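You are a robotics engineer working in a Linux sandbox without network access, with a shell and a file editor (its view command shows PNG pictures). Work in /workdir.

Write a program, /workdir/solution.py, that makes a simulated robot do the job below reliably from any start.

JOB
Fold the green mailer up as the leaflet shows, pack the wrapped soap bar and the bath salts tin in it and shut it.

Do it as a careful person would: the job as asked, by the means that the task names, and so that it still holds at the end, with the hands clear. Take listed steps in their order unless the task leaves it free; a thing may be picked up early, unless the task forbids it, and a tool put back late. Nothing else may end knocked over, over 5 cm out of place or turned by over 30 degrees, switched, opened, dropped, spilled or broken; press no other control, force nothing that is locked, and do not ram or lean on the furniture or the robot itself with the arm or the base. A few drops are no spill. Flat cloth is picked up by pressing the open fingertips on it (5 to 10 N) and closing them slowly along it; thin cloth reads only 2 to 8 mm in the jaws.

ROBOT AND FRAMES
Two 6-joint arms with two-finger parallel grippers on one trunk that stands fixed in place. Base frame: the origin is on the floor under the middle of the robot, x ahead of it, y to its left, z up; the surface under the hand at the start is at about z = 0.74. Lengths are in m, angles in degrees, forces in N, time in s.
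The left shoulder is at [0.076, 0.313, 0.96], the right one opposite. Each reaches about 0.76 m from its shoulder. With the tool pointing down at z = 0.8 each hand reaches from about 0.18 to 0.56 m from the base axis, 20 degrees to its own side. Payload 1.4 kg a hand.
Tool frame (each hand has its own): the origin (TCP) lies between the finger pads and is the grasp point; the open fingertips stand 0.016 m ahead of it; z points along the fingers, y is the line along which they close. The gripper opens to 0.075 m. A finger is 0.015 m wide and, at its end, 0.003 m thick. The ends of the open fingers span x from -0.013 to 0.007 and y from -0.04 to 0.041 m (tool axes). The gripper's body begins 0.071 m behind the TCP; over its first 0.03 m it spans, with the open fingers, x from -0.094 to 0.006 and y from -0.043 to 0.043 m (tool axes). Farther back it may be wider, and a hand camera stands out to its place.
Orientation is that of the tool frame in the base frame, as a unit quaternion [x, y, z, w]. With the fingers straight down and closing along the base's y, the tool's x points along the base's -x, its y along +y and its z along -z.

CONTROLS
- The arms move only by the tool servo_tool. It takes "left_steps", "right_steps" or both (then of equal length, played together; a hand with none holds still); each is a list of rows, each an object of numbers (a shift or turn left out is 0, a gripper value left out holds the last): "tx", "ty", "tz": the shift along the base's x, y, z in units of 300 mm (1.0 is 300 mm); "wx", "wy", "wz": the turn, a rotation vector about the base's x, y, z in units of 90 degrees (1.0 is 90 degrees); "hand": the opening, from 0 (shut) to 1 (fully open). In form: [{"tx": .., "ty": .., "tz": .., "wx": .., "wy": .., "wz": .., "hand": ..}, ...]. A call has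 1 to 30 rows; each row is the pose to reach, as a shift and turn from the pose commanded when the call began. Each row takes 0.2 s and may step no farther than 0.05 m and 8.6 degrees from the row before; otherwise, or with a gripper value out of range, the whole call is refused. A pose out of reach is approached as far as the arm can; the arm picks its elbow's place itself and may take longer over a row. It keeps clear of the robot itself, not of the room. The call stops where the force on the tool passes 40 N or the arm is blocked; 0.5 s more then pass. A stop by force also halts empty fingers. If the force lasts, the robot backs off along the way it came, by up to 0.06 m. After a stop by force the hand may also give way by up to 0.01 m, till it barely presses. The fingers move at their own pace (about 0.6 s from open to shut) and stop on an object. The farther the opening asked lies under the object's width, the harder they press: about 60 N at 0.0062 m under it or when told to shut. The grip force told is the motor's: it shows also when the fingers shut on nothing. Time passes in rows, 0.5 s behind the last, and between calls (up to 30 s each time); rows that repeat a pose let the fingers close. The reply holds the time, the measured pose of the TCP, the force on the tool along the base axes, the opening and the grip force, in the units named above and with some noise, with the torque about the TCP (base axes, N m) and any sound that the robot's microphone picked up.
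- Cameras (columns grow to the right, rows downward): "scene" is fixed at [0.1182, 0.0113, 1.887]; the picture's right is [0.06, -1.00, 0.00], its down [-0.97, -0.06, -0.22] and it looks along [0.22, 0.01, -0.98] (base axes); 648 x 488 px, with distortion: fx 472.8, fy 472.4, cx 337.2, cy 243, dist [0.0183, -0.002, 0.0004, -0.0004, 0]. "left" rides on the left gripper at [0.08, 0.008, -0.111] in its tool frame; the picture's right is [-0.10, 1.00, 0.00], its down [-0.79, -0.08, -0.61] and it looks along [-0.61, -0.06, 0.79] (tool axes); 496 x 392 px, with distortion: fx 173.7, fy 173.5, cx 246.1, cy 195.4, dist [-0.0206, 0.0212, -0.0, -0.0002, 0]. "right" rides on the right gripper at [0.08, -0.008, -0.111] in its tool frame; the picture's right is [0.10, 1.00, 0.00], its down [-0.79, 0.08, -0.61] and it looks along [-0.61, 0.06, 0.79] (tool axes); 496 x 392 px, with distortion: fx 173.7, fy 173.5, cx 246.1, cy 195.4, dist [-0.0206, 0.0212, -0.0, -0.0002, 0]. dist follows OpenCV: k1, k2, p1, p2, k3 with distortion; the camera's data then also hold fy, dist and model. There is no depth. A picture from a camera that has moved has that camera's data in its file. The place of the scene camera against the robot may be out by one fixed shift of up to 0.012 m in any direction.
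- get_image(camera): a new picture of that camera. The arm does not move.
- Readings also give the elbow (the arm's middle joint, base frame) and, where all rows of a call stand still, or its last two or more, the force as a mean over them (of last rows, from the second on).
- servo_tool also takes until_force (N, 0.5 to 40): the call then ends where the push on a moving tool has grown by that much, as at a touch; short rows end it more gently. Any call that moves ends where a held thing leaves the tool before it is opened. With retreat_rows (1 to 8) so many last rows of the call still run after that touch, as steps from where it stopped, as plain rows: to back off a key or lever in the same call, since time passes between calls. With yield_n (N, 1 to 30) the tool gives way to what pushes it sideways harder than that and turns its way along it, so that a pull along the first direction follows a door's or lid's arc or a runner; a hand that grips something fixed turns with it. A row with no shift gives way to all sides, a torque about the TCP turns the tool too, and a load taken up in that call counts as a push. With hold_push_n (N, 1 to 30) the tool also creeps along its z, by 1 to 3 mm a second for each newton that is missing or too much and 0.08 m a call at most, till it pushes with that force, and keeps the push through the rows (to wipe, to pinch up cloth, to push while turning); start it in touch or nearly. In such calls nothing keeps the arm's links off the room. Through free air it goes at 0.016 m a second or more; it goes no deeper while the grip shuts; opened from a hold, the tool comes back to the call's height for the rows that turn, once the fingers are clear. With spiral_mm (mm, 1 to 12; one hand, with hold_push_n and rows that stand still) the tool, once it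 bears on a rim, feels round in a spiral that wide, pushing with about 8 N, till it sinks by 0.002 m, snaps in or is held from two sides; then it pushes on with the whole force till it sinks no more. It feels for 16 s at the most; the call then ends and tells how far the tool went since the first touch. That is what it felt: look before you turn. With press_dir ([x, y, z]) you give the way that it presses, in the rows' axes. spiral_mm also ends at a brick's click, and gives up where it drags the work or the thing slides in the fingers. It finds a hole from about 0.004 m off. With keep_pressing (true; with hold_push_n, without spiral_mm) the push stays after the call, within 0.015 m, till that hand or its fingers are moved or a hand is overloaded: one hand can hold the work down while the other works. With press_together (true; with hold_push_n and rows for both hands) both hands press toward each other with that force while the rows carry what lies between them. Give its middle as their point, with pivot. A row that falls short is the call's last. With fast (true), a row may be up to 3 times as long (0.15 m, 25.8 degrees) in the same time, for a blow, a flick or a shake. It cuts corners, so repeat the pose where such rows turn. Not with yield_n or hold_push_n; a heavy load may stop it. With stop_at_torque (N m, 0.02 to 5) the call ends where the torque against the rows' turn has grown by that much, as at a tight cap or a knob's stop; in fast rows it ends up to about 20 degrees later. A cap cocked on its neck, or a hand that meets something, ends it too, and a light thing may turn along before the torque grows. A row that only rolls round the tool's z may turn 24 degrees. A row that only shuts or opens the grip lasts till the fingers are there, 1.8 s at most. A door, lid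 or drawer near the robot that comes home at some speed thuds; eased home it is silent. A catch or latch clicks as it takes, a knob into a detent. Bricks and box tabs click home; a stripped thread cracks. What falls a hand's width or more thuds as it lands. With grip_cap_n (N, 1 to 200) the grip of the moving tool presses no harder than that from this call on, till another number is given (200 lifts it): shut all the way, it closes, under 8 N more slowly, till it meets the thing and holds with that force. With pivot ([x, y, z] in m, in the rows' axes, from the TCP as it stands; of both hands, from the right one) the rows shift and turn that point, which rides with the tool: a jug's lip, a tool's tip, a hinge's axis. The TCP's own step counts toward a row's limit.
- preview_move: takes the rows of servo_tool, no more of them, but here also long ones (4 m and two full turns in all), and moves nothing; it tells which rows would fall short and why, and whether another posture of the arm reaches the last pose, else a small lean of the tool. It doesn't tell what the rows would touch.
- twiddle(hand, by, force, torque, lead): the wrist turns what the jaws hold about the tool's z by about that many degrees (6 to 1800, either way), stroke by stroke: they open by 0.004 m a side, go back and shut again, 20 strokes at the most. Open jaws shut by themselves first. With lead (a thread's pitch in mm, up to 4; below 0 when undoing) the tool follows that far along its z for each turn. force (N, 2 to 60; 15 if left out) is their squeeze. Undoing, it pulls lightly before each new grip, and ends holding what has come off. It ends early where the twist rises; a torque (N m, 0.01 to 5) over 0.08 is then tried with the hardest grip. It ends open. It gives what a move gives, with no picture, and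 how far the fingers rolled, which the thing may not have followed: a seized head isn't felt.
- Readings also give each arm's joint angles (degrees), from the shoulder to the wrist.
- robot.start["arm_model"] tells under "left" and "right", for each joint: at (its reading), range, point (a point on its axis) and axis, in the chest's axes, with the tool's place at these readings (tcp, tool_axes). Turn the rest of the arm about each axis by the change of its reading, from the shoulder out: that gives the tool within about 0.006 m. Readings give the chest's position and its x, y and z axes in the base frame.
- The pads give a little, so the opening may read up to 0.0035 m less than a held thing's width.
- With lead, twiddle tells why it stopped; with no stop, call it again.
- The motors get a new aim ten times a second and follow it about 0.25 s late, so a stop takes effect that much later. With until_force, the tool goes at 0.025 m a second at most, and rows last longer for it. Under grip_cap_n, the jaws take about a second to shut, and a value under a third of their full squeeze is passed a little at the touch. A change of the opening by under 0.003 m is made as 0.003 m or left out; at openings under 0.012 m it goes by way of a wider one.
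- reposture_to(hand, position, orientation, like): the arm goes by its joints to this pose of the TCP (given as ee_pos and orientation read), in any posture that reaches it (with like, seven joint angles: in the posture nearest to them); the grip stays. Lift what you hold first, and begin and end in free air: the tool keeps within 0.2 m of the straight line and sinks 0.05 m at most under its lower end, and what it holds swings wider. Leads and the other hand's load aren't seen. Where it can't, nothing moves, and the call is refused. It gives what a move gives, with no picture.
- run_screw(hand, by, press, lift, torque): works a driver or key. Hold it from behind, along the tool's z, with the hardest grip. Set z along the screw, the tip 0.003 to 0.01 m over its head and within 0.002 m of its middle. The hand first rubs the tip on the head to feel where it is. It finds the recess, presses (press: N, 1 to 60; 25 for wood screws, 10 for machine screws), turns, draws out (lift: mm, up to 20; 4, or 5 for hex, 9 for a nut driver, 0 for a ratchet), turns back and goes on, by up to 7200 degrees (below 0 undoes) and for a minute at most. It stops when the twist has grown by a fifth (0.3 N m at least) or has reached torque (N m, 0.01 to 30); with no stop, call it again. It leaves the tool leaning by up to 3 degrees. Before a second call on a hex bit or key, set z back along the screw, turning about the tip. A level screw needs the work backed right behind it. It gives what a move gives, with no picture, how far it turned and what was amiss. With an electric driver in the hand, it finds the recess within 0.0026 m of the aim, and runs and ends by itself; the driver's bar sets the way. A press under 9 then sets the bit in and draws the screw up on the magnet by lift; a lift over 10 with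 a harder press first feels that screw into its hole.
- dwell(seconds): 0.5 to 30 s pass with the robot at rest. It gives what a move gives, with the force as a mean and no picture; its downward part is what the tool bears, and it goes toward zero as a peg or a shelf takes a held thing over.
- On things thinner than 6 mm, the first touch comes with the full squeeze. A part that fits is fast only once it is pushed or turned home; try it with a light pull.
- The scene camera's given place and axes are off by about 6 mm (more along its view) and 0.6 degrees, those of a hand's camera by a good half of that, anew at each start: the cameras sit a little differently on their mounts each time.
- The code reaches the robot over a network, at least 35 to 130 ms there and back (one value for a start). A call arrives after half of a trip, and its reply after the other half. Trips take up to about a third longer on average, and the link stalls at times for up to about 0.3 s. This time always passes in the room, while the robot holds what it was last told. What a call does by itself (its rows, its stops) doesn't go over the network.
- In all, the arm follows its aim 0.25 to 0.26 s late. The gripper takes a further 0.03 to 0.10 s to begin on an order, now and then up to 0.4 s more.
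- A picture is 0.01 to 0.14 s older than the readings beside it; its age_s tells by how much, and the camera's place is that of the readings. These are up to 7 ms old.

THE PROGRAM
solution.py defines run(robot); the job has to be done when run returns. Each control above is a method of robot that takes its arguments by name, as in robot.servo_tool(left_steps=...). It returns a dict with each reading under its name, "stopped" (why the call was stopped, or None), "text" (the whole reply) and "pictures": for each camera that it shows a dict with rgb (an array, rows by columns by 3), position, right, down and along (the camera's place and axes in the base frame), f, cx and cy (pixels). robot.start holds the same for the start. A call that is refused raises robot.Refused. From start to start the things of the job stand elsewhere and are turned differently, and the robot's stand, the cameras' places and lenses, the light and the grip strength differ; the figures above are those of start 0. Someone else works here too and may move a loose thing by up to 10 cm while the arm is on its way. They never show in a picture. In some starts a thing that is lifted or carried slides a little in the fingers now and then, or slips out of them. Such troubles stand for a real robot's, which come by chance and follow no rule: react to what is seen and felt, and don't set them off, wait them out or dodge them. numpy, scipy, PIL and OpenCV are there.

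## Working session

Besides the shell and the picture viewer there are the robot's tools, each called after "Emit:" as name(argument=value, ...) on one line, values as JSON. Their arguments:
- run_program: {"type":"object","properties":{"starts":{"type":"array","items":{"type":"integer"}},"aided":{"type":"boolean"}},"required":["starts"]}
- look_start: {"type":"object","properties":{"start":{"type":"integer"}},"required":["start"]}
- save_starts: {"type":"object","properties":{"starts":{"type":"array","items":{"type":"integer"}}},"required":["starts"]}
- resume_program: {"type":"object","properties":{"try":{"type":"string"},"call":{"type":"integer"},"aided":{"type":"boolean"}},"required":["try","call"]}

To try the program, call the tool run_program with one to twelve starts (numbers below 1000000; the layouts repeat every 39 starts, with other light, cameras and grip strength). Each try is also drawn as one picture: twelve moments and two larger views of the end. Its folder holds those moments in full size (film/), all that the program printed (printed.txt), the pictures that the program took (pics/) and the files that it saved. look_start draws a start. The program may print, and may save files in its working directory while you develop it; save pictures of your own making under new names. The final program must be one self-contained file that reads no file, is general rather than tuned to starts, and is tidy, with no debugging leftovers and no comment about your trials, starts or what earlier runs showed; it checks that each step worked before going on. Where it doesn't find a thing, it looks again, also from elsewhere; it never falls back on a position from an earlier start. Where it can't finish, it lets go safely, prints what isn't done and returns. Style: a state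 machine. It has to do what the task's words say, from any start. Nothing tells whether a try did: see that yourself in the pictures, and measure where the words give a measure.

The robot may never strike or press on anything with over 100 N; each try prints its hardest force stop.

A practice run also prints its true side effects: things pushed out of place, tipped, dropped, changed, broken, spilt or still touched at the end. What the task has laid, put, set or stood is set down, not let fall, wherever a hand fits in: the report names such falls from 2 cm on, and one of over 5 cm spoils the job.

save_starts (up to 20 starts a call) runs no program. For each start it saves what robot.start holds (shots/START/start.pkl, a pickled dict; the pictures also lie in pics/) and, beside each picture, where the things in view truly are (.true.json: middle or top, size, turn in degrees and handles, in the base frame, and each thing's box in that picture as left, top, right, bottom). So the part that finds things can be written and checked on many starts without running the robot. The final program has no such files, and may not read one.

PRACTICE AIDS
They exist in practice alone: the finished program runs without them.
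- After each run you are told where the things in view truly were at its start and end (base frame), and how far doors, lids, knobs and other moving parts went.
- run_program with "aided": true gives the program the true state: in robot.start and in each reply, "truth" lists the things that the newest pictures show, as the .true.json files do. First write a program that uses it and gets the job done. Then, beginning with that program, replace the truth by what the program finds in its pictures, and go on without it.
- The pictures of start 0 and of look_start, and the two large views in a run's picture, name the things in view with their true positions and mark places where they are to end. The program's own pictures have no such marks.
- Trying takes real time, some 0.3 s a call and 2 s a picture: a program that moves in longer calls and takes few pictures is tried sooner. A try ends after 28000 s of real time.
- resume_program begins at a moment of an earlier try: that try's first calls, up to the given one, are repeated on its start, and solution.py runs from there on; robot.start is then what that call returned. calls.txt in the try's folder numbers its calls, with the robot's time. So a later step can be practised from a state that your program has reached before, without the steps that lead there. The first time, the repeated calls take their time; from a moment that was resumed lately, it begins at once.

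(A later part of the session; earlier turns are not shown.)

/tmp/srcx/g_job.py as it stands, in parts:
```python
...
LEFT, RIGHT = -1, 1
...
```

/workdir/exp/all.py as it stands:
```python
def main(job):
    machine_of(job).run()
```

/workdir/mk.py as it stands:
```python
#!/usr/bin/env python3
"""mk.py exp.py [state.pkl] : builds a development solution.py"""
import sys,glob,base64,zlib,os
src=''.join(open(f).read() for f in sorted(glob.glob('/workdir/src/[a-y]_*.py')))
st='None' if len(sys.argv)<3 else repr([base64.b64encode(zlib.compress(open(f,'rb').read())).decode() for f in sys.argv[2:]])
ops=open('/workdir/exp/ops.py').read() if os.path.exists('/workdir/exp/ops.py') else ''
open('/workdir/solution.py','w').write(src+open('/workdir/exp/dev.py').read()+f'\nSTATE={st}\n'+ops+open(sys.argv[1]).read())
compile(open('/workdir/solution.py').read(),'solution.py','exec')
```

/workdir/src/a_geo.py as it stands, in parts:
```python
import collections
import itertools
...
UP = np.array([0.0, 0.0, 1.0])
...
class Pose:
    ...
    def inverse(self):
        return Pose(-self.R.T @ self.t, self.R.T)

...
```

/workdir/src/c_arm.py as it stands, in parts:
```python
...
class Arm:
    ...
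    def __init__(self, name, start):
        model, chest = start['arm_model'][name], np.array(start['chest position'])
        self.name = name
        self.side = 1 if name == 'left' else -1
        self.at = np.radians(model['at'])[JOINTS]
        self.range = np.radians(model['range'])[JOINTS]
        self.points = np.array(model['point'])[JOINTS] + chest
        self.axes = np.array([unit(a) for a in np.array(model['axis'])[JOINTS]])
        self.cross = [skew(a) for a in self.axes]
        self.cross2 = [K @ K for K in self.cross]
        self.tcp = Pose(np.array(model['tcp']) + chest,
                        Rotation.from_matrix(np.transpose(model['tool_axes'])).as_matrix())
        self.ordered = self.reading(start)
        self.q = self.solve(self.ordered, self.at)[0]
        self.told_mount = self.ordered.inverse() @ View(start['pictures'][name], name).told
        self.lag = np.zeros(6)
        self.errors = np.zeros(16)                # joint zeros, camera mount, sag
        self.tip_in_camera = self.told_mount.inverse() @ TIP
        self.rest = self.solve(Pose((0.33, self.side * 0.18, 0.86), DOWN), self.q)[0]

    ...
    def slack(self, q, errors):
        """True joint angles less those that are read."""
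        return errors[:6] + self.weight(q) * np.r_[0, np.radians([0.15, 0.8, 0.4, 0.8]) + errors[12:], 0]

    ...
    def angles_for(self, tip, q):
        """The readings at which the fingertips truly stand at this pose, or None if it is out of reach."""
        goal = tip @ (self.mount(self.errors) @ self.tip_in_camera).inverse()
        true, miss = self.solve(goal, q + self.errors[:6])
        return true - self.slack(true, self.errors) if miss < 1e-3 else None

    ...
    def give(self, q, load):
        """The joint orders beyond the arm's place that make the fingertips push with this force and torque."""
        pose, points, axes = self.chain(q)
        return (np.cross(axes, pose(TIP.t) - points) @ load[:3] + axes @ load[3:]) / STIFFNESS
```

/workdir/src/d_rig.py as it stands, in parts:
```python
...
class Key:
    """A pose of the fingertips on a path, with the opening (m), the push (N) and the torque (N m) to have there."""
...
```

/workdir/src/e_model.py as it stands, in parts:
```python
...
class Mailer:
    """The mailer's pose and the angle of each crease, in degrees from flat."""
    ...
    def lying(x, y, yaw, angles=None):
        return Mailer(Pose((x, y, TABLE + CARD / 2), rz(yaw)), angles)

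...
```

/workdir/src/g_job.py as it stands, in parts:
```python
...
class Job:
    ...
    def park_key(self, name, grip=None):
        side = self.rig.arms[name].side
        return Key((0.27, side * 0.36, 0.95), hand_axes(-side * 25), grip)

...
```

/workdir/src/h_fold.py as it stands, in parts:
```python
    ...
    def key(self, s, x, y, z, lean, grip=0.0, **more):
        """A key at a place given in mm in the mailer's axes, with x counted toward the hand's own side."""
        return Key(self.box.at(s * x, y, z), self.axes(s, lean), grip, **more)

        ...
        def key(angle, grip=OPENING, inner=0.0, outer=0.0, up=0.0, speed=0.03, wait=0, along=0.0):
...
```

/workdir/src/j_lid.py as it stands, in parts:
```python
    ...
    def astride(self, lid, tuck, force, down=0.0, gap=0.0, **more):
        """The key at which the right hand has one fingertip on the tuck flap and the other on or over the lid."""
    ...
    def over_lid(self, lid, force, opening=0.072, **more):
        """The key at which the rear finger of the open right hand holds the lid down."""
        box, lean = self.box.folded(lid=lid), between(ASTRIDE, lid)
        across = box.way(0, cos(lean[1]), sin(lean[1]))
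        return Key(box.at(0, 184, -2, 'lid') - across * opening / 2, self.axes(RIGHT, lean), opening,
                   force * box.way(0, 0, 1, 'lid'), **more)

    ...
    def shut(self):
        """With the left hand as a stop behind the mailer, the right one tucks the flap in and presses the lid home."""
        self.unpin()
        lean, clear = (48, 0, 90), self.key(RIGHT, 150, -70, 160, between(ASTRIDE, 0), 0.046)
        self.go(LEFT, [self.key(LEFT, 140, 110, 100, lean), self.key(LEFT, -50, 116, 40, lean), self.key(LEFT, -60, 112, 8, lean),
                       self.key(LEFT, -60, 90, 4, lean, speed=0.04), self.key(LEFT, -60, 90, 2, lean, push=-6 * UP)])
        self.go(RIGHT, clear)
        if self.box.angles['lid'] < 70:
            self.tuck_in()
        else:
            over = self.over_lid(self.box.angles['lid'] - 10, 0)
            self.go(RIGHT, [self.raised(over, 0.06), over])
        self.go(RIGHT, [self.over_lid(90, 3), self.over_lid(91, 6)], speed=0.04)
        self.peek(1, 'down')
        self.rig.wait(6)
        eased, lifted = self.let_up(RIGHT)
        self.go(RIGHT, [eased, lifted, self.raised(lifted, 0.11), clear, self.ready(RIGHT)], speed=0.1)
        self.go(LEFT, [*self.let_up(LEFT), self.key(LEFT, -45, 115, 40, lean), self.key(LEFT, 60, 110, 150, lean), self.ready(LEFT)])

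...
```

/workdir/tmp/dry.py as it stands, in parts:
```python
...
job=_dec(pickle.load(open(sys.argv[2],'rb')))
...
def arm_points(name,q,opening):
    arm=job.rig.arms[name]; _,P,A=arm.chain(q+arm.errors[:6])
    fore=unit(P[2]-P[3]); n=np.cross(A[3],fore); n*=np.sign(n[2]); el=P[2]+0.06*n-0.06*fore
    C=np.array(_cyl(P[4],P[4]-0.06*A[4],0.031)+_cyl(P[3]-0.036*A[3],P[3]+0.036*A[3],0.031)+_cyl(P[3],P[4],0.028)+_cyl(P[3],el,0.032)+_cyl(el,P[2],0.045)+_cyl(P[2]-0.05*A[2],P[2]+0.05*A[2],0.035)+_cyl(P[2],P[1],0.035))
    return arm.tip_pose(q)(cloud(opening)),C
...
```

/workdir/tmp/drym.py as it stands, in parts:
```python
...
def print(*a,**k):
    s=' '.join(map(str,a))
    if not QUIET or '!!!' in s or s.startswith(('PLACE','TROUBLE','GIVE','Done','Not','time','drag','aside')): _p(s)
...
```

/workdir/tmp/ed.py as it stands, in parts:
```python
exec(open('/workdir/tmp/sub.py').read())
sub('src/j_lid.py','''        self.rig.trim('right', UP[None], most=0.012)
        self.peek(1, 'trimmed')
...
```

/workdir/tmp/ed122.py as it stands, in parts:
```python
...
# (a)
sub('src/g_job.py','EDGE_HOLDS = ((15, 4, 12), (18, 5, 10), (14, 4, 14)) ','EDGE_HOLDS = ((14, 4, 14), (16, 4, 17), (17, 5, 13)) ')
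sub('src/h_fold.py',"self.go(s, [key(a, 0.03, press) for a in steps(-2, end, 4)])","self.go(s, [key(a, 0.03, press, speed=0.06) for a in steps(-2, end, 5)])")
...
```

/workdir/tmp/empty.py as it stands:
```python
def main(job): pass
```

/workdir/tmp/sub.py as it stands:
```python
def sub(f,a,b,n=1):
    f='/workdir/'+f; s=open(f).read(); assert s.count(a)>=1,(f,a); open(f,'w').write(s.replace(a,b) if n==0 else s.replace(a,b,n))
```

```bash
cd /workdir && sed -i 's/^import collections$/import collections\nimport contextlib/' src/a_geo.py && ./mk.py exp/all.py && cat tmp/drym.py | head -40 && export OMP_NUM_THREADS=1 OPENBLAS_NUM_THREADS=1 && (timeout 500 python3 -u tmp/drym.py 4 q > tmp/d0.txt 2>&1 & timeout 500 python3 -u tmp/drym.py 1 q > tmp/d1.txt 2>&1; wait; ./dsum tmp/d0.txt tmp/d1.txt | cut -c1-200)
```

```text
"""drym.py start [quiet]: the whole machine without the robot, on a surveyed layout"""
import sys; S=int(sys.argv[1]); QUIET=len(sys.argv)>2
sys.argv=['dry.py','/workdir/tmp/empty.py','/workdir/runs/017_start8/state_49.pkl']
open('/workdir/tmp/empty.py','w').write('def main(job): pass\n')
_p=print
def print(*a,**k):
    s=' '.join(map(str,a))
    if not QUIET or '!!!' in s or s.startswith(('PLACE','TROUBLE','GIVE','Done','Not','time','drag','aside')): _p(s)
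exec(open('/workdir/tmp/dry.py').read().replace("exec(open('/workdir/exp/ops.py')","#"))
import time
old=job; job=Job.__new__(Job); job.__dict__.update(old.__dict__); job.things={'soap': Thing('soap', LEFT, 0.046), 'tin': Thing('tin', RIGHT, 0.051)}; job.pinned=None; job.rig.gains={}; job.attempt=0; job.loose=set(); job.rig.astray=set()
for a in job.rig.arms.values(): a.rest=a.solve(Pose((0.33,a.side*0.18,0.86),DOWN),a.q)[0]
fs=sorted(glob.glob(f'/workdir/runs/*_start{S}/state_*.pkl'),key=lambda f:(-int(f.split('/')[3][:3]),int(f.split('_')[-1][:-4])))
st=next((j for j in (_dec(pickle.load(open(f,'rb'))) for f in fs if int(f.split('/')[3][:3])>86) if getattr(j,'table',None) is not None and not hasattr(j,'progress')),None)
if st: job.box,job.table,job.things=st.box,st.table,st.things
else:
    V,B,T_,shift=survey(S); balance(V,B); job.box=B
    for th in job.things.values(): th.find(V)
    job.table=Table(V,B,job.things.values())
Job.survey=nothing; Job.search=nothing; Job.check_grip=nothing
Thing.fit=lambda self,v,near,*a: (0.8,self.pose)
def _dsee(self,pose=None,**k):
    self.box=Mailer(pose or self.box.pose,self.box.angles|{n:v[0] for n,v in k.items()})
    if pose is not None: print('drag',self.box.pose.t[:2],round(self.box.yaw),'clear',round(1000*self.table.clearance(self.box.rim()[0])))
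Job.see=_dsee
_dn=Job.draw_near
def dn(self,thing,toward):
    _dn(self,thing,toward); thing.pose=Pose(thing.pose.t+0.12*unit(toward-thing.pose.t),thing.pose.R); print('aside: slid',thing.name,thing.pose.t)
Job.draw_near=dn
_st=Job.seat_tabs
def st_(self,s):
    self.rig.clicks=0; _st(self,s); return True
Job.seat_tabs=st_; Job.gripping=lambda *a: True; Job.missed=lambda *a: 0.0
t0=time.time(); Machine(job).run(); print('time',round(T[0]),'cpu',round(time.time()-t0))
== tmp/d0.txt
Traceback (most recent call last):
File "/workdir/tmp/drym.py", line 34, in <module>
t0=time.time(); Machine(job).run(); print('time',round(T[0]),'cpu',round(time.time()-t0))
~~~~~~~~~~~~~~~~^^
File "<string>", line 2127, in run
File "<string>", line 2175, in place
File "<string>", line 1990, in place_for
File "<string>", line 1972, in rehearse
File "<string>", line 2092, in <lambda>
File "<string>", line 1362, in lift_front
File "<string>", line 1323, in tip_up
File "<string>", line 1214, in ready
File "<string>", line 1113, in park_key
AttributeError: 'StandIn' object has no attribute 'arms'

== tmp/d1.txt
Traceback (most recent call last):
File "/workdir/tmp/drym.py", line 34, in <module>
t0=time.time(); Machine(job).run(); print('time',round(T[0]),'cpu',round(time.time()-t0))
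~~~~~~~~~~~~~~~~^^
File "<string>", line 2127, in run
File "<string>", line 2175, in place
File "<string>", line 1990, in place_for
File "<string>", line 1972, in rehearse
File "<string>", line 2092, in <lambda>
File "<string>", line 1362, in lift_front
File "<string>", line 1323, in tip_up
File "<string>", line 1214, in ready
File "<string>", line 1113, in park_key
AttributeError: 'StandIn' object has no attribute 'arms'
```

```bash
cd /workdir && python3 - <<'EOF'
exec(open('/workdir/tmp/sub.py').read())
sub('src/g_job.py', """        side = self.rig.arms[name].side
        return Key((0.27,""", """        side = 1 if name == 'left' else -1
        return Key((0.27,""")
sub('tmp/drym.py', "job.loose=set();", "job.loose=set(); job.lost=set();")
EOF
./mk.py exp/all.py; export OMP_NUM_THREADS=1 OPENBLAS_NUM_THREADS=1 && (timeout 500 python3 -u tmp/drym.py 4 q > tmp/d0.txt 2>&1 & timeout 500 python3 -u tmp/drym.py 1 q > tmp/d1.txt 2>&1; wait; ./dsum tmp/d0.txt tmp/d1.txt | cut -c1-200); cat tmp/dry.py | head -60
```

```text
== tmp/d0.txt
PLACE [0.368 0.15  0.741] -78 2 2 room 10 here -90 gap 0.198
PLACE [0.368 0.    0.741] -94 9 9 room 11 here -90 gap 0.157
PLACE [0.344 0.025 0.741] -94 4 4 room 9 here -6 gap 0.035
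PLACE [0.404 0.    0.741] -86 3 3 room 9 here -29 gap 0.069
Done: the mailer is folded, packed and shut.
time 674 cpu 96
tuck_in.r r42 a22  shut.r r34 a29
== tmp/d1.txt
PLACE [0.452 0.075 0.741] -66 0 2 room 5 here -90 gap 0.142
PLACE [0.368 0.15  0.741] -78 1 1 room 9 here -90 gap 0.118
PLACE [0.404 0.    0.741] -86 9 9 room 11 here -90 gap 0.156
PLACE [0.392 0.    0.741] -82 2 4 room 10 here 9 gap 0.017
PLACE [0.38  0.    0.741] -102 1 1 room 10 here -90 gap 0.053
PLACE [0.416 0.025 0.741] -86 3 3 room 10 here -90 gap 0.065
Done: the mailer is folded, packed and shut.
time 672 cpu 115
tuck_in.r r40 a21  shut.r r36 a24
"""dry.py exp.py state.pkl : runs main(job) without the robot; prints reach room and clearances per move"""
exec(open('/workdir/tmp/plan.py').read())
src=open('/workdir/exp/dev.py').read()
exec(src[:src.index('_look=Rig.look')].replace("with open('log.txt','a') as f: builtins.print(*a,file=f)","print(*a)"))
DRY=True
job=_dec(pickle.load(open(sys.argv[2],'rb')))
for n in SIDES: ARMS[n]=job.rig.arms[n]
def nothing(*a,**k): return None
sync=obs=tell=rep=save=nothing; Job.peek=nothing
def arm_points(name,q,opening):
    arm=job.rig.arms[name]; _,P,A=arm.chain(q+arm.errors[:6])
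    fore=unit(P[2]-P[3]); n=np.cross(A[3],fore); n*=np.sign(n[2]); el=P[2]+0.06*n-0.06*fore
    C=np.array(_cyl(P[4],P[4]-0.06*A[4],0.031)+_cyl(P[3]-0.036*A[3],P[3]+0.036*A[3],0.031)+_cyl(P[3],P[4],0.028)+_cyl(P[3],el,0.032)+_cyl(el,P[2],0.045)+_cyl(P[2]-0.05*A[2],P[2]+0.05*A[2],0.035)+_cyl(P[2],P[1],0.035))
    return arm.tip_pose(q)(cloud(opening)),C
cmd={n:(job.rig.arms[n].q+job.rig.arms[n].give(job.rig.arms[n].q,job.rig.keys[n].load),job.rig.width(n)) for n in SIDES}
T=[0.0]
def move(self,speed=0.15,settle=1,squeeze=None,**paths):
    paths={n:p if isinstance(p,list) else [p] for n,p in paths.items()}; rows=self.rows(paths,speed)
    N=len(next(iter(rows.values()))); T[0]+=0.2*(N+settle)+0.6; worst={n:{} for n in paths}; rm={n:(99,0) for n in paths}; gap=(99,0)
    for i in range(N):
        for n in paths:
            arm=self.arms[n]; pose,g,push=rows[n][i]; q_=arm.angles_for(pose,arm.q); r=arm.room(q_,g,push); rm[n]=min(rm[n],(r,i)); arm.q=q_ if r>-8 else arm.q
            if 'VERB' in globals(): print(i,n[0],np.round(np.degrees(q_)),round(r))
            cmd[n]=(arm.q+arm.give(arm.q,push),cmd[n][1] if g is None else g); self.reply[n+'_width']=cmd[n][1]
            if job.box is not None:
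                H,C=arm_points(n,arm.q,cmd[n][1]); P=np.vstack([H[cloud(cmd[n][1])[:,2]<-TIPZ],C])
                for k in NAMES[1:]:
                    if job.box.panels[k](OUTLINE[k])[:,2].max()>TABLE+0.004: worst[n][k]=min(worst[n].get(k,(99,0)),(pdist(P,job.box,k).min(),i))
                worst[n]['table']=min(worst[n].get('table',(99,0)),((P[:,2].min()-TABLE)*1000,i))
        if i%2==0 or i==N-1:
            A,B=(np.vstack(arm_points(n,*cmd[n]))[::2] for n in SIDES)
            gap=min(gap,(cKDTree(A).query(B,distance_upper_bound=0.1)[0].min()*1000,i))
            A,B=(np.vstack(arm_points(n,self.arms[n].q,cmd[n][1]))[::2] for n in SIDES)
            gap=min(gap,(cKDTree(A).query(B,distance_upper_bound=0.1)[0].min()*1000+0.01,i))
    for n,p in paths.items():
        self.keys[n]=p[-1]; f=sys._getframe(1)
        while f.f_code.co_name in('go','<lambda>'): f=f.f_back
        if rm[n][0]<8 or gap[0]<35 or min([v[0] for v in worst[n].values()]+[9])<8: print(f'{f.f_code.co_name}:{f.f_lineno} {n[0]} rows {N} room {rm[n][0]:.0f}@{rm[n][1]}'+(' !!!' if rm[n][0]<3 else ''),f'arm {gap[0]:.0f}@{gap[1]}'+(' !!!' if gap[0]<30 else '') if gap[0]<60 else '',' '.join(f'{k}{v[0]:.0f}@{v[1]}' for k,v in sorted(worst[n].items(),key=lambda kv:kv[1]) if v[0]<8))
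TIPZ=0.022
Rig.move=move; Rig.trim=nothing; Rig.wait=nothing;  Rig.look=nothing
exec(open('/workdir/exp/ops.py').read().replace('Job.peek=_peek','').replace('Job.see=','_see=').replace('def obs(','def _obs('))
def _dsee(self,**k): self.box=self.box.folded(**{n:v[0] for n,v in k.items()})
Job.see=_dsee
exec(compile(open(sys.argv[1]).read(),sys.argv[1],'exec'))
main(job); print('time',round(T[0]))
```

```bash
cd /workdir && cat > tmp/gp.py <<'EOF'
import sys; sys.argv=['dry.py','/workdir/tmp/empty.py','/workdir/runs/134_start5/state_636.pkl']
open('/workdir/tmp/empty.py','w').write('def main(job): pass\n')
exec(open('/workdir/tmp/dry.py').read().replace("exec(open('/workdir/exp/ops.py')","#"))
def pts(n,key):
    arm=job.rig.arms[n]; q=arm.angles_for(key.pose,arm.rest); return [np.vstack(arm_points(n,a,key.grip or 0)) for a in (q,q+arm.give(q,key.load))]
for P in ((0.418,0.024,-86),(0.392,0.025,-82),(0.404,0,-90)):
    job.box=Mailer.lying(*P,job.box.angles); inv=job.box.pose.inverse()
    R=[pts('right',k) for k in (job.astride(70,109,2,3),job.over_lid(73,4,.054),job.over_lid(91,6))]
    for x,y,lean in ((60,90,(48,0,90)),(45,90,(48,0,90)),(30,90,(48,0,90)),(60,90,(56,0,90)),(60,84,(48,-8,90)),(45,84,(48,-8,90)),(60,90,(48,0,100)),(60,90,(48,0,80))):
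        k=job.key(LEFT,-x,y,2,lean,push=-6*UP); o=[]
        if job.slack(LEFT,k)<-5: print(P,x,y,lean,'no'); continue
        L=pts('left',k)
        for r in R:
            d,i=cKDTree(L[1]).query(r[1]); j=d.argmin(); o.append(round(1000*d[j]))
            if r is R[0]: w=(np.round(1000*inv(L[1][i[j]])),np.round(1000*inv(r[1][j])))
        B=inv(L[0])*1000; near=B[(B[:,2]<63)&(np.abs(B[:,0])<90)]; c=near[near[:,1].argmin()]
        print(P,x,y,lean,'slack',round(job.slack(LEFT,k)),'gap',o,*w,'contact',np.round(c))
EOF
OMP_NUM_THREADS=1 python3 tmp/gp.py 2>&1 | tail -25 | cut -c1-170
```

```text
time 0
(0.418, 0.024, -86) 60 90 (48, 0, 90) slack 26 gap [20, 43, 46] [-48.  15. 189.] [-36.   1. 184.] contact [19. 45. 63.]
(0.418, 0.024, -86) 45 90 (48, 0, 90) slack 27 gap [27, 47, 47] [ 30.  34. 105.] [ 37.   9. 113.] contact [ 4. 45. 63.]
(0.418, 0.024, -86) 30 90 (48, 0, 90) slack 28 gap [28, 49, 49] [27. 34. 94.] [28.  6. 99.] contact [-11.  45.  63.]
(0.418, 0.024, -86) 60 90 (56, 0, 90) slack 29 gap [29, 45, 48] [ 27.  35. 101.] [ 30.   7. 102.] contact [14. 45. 61.]
(0.418, 0.024, -86) 60 84 (48, -8, 90) slack 22 gap [37, 59, 57] [13. 40. 67.] [13.  3. 74.] contact [ 3. 45. 51.]
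(0.418, 0.024, -86) 45 84 (48, -8, 90) slack 24 gap [38, 59, 59] [ 8. 40. 67.] [13.  3. 74.] contact [-12.  46.  51.]
(0.418, 0.024, -86) 60 90 (48, 0, 100) slack 27 gap [13, 31, 30] [37. 18. 99.] [ 33.   7. 106.] contact [18. 41. 61.]
(0.418, 0.024, -86) 60 90 (48, 0, 80) slack 25 gap [26, 50, 59] [-48.  23. 189.] [-36.   1. 184.] contact [ 9. 45. 51.]
(0.392, 0.025, -82) 60 90 (48, 0, 90) slack 31 gap [24, 45, 46] [-57.  13. 188.] [-36.   1. 185.] contact [19. 45. 63.]
(0.392, 0.025, -82) 45 90 (48, 0, 90) slack 32 gap [27, 47, 48] [ 28.  34. 107.] [ 36.   9. 114.] contact [ 4. 45. 63.]
(0.392, 0.025, -82) 30 90 (48, 0, 90) slack 33 gap [28, 50, 49] [25. 34. 95.] [ 28.   6. 100.] contact [-11.  45.  63.]
(0.392, 0.025, -82) 60 90 (56, 0, 90) slack 34 gap [29, 49, 48] [ 25.  35. 103.] [ 30.   7. 103.] contact [14. 45. 61.]
(0.392, 0.025, -82) 60 84 (48, -8, 90) slack 29 gap [36, 59, 57] [-52.  33. 190.] [-36.   1. 185.] contact [ 3. 45. 51.]
(0.392, 0.025, -82) 45 84 (48, -8, 90) slack 30 gap [38, 59, 59] [13. 39. 63.] [12.  3. 75.] contact [-12.  45.  51.]
(0.392, 0.025, -82) 60 90 (48, 0, 100) slack 32 gap [13, 31, 30] [ 36.  18. 100.] [ 32.   7. 107.] contact [18. 41. 61.]
(0.392, 0.025, -82) 60 90 (48, 0, 80) slack 30 gap [28, 50, 60] [-56.  21. 188.] [-36.   1. 185.] contact [ 8. 44. 51.]
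(0.404, 0, -90) 60 90 (48, 0, 90) slack 25 gap [19, 43, 46] [-47.  16. 187.] [-36.   1. 185.] contact [19. 45. 63.]
(0.404, 0, -90) 45 90 (48, 0, 90) slack 26 gap [27, 47, 47] [ 30.  34. 105.] [ 33.   7. 106.] contact [ 4. 45. 63.]
(0.404, 0, -90) 30 90 (48, 0, 90) slack 27 gap [28, 50, 48] [27. 34. 94.] [28.  6. 99.] contact [-11.  45.  63.]
(0.404, 0, -90) 60 90 (56, 0, 90) slack 28 gap [29, 45, 47] [ 27.  35. 101.] [ 31.   6. 103.] contact [14. 45. 61.]
(0.404, 0, -90) 60 84 (48, -8, 90) slack 21 gap [38, 58, 57] [13. 40. 67.] [13.  3. 75.] contact [ 4. 45. 51.]
(0.404, 0, -90) 45 84 (48, -8, 90) slack 22 gap [38, 59, 58] [12. 41. 70.] [13.  3. 75.] contact [-11.  46.  51.]
(0.404, 0, -90) 60 90 (48, 0, 100) slack 26 gap [14, 31, 29] [37. 18. 99.] [ 31.   6. 103.] contact [18. 41. 61.]
(0.404, 0, -90) 60 90 (48, 0, 80) slack 24 gap [26, 49, 59] [-47.  24. 187.] [-36.   1. 185.] contact [ 9. 45. 51.]
```

```bash
cd /workdir && for s in 3 4 6; do W=420 DROP="ear[FB][LR]|outer[LR]|top[LR]|inner[LR]|wing[LR]|back" ./rl runs/134_start$s "STEP crease the lid" 60 | grep " 74 \|at tuck\|bent\|entered\|opened\|down" | sed -E 's/ F \[[^]]*\]//' | cut -c1-130; done
```

```text
[534] . 74 0.398,0.02,-83.0 front=90 lid=69 tuck=55 | [25.2 -10.7 88.6] err [6.7 3.7 1.] w 0.0
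[546] . at tuck 0.398,0.02,-83.0 front=90 lid=41 tuck=55 | [0.5 -36.9 160.5] err [-1.2 -0.6 -2.1] w 0.0455
[548] . bent 0.402,0.021,-83.0 front=90 lid=49 tuck=110 | [0.9 -17.6 111.5] err [-1.6 -1.1 -0.7] w 0.0455
[550] . entered 0.402,0.021,-83.0 front=90 lid=67 tuck=116 | [-0.4 -18.9 82.9] err [6.7 1.2 2.8] w 0.0458
[554] . opened 0.387,0.01,-89.0 front=89 lid=89 tuck=91 | [8.9 -51.2 60.9] err [-6.7 -9.8 -9.3] w 0.0719
[556] . down 0.388,0.012,-89.0 front=89 lid=92 tuck=88 | [6.2 -48.2 55.9] err [-2.2 -6.5 0.5] w 0.0717
[592] . 74 0.404,0.025,-81.0 front=90 lid=68 tuck=62 | [27.7 -10.6 88.3] err [7.1 1.4 0.7] w 0.0
[604] . at tuck 0.404,0.025,-81.0 front=90 lid=38 tuck=62 | [0.7 -32. 160.7] err [-0.3 -0.7 -2.8] w 0.0466
[606] . bent 0.408,0.026,-79.0 front=90 lid=50 tuck=113 | [-0.7 -16.2 112.7] err [-0.4 0.7 0.6] w 0.0466
[608] . entered 0.408,0.026,-79.0 front=90 lid=66 tuck=120 | [-0.5 -17.7 81.5] err [7.7 1.7 1.4] w 0.0461
[610] . opened 0.398,0.02,-80.0 front=90 lid=84 tuck=95 | [6.5 -45.4 62.8] err [-1. -6.7 -7.4] w 0.0718
[612] . down 0.398,0.02,-80.0 front=89 lid=92 tuck=88 | [6. -45.5 53.9] err [0.6 -5.9 -1.5] w 0.0715
[521] . 74 0.42,0.021,-87.0 front=90 lid=68 tuck=56 | [25.7 -11.6 89.5] err [6. 2.7 1.9] w 0.0
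[533] . at tuck 0.42,0.02,-87.0 front=90 lid=40 tuck=56 | [1.6 -36.3 159.5] err [-1.4 -1.7 -3.] w 0.0455
[535] . bent 0.422,0.021,-86.0 front=90 lid=49 tuck=112 | [0.6 -18.3 110.5] err [-2.4 -0.8 -1.6] w 0.0458
[537] . entered 0.422,0.021,-86.0 front=90 lid=65 tuck=120 | [-0.5 -18.7 82.9] err [6.9 0.9 2.8] w 0.0458
[540] . opened 0.409,0.015,-91.0 front=89 lid=86 tuck=94 | [5.5 -46.7 62.2] err [-2.9 -5.7 -8.] w 0.0725
[542] . down 0.409,0.015,-91.0 front=89 lid=92 tuck=88 | [5.7 -46.4 54.8] err [-0.8 -5.7 -0.6] w 0.0722
```

```bash
cd /workdir && python3 - <<'EOF'
exec(open('/workdir/tmp/sub.py').read())
sub('src/j_lid.py', "lean, clear = (48, 0, 90),", "lean, clear = (48, -8, 90),")
sub('src/j_lid.py', """self.key(LEFT, -50, 116, 40, lean), self.key(LEFT, -60, 112, 8, lean),
                       self.key(LEFT, -60, 90, 4, lean, speed=0.04), self.key(LEFT, -60, 90, 2, lean, push=-6 * UP)])""",
"""self.key(LEFT, -45, 112, 40, lean), self.key(LEFT, -55, 108, 8, lean),
                       self.key(LEFT, -55, 85, 4, lean, speed=0.04), self.key(LEFT, -55, 85, 2, lean, push=-6 * UP)])""")
sub('src/j_lid.py', "self.key(LEFT, -45, 115, 40, lean), self.key(LEFT, 60, 110, 150, lean)", "self.key(LEFT, -40, 110, 40, lean), self.key(LEFT, 60, 105, 150, lean)")
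EOF
./mk.py exp/all.py; export OMP_NUM_THREADS=1 OPENBLAS_NUM_THREADS=1 && (timeout 500 python3 -u tmp/drym.py 5 q > tmp/d0.txt 2>&1 & timeout 500 python3 -u tmp/drym.py 26 q > tmp/d1.txt 2>&1; wait; ./dsum tmp/d0.txt tmp/d1.txt | cut -c1-200)
```

```text
== tmp/d0.txt
PLACE [0.368 0.15  0.741] -78 2 2 room 10 here -90 gap 0.128
PLACE [0.38  0.    0.741] -86 0 9 room 17 here 6 gap 0.152
PLACE [ 0.392 -0.05   0.741] -106 5 5 room 10 here -4 gap 0.079
PLACE [0.344 0.025 0.741] -94 4 4 room 9 here -90 gap 0.096
PLACE [0.404 0.    0.741] -86 3 3 room 9 here -29 gap 0.069
Done: the mailer is folded, packed and shut.
time 694 cpu 122

== tmp/d1.txt
PLACE [0.368 0.15  0.741] -78 2 2 room 10 here -90 gap 0.399
PLACE [0.38  0.    0.741] -86 9 9 room 17 here -90 gap 0.15
PLACE [0.344 0.025 0.741] -94 4 4 room 9 here -90 gap 0.05
PLACE [0.404 0.    0.741] -86 3 3 room 9 here -29 gap 0.069
Done: the mailer is folded, packed and shut.
time 692 cpu 104
drag.l r6 a99
```

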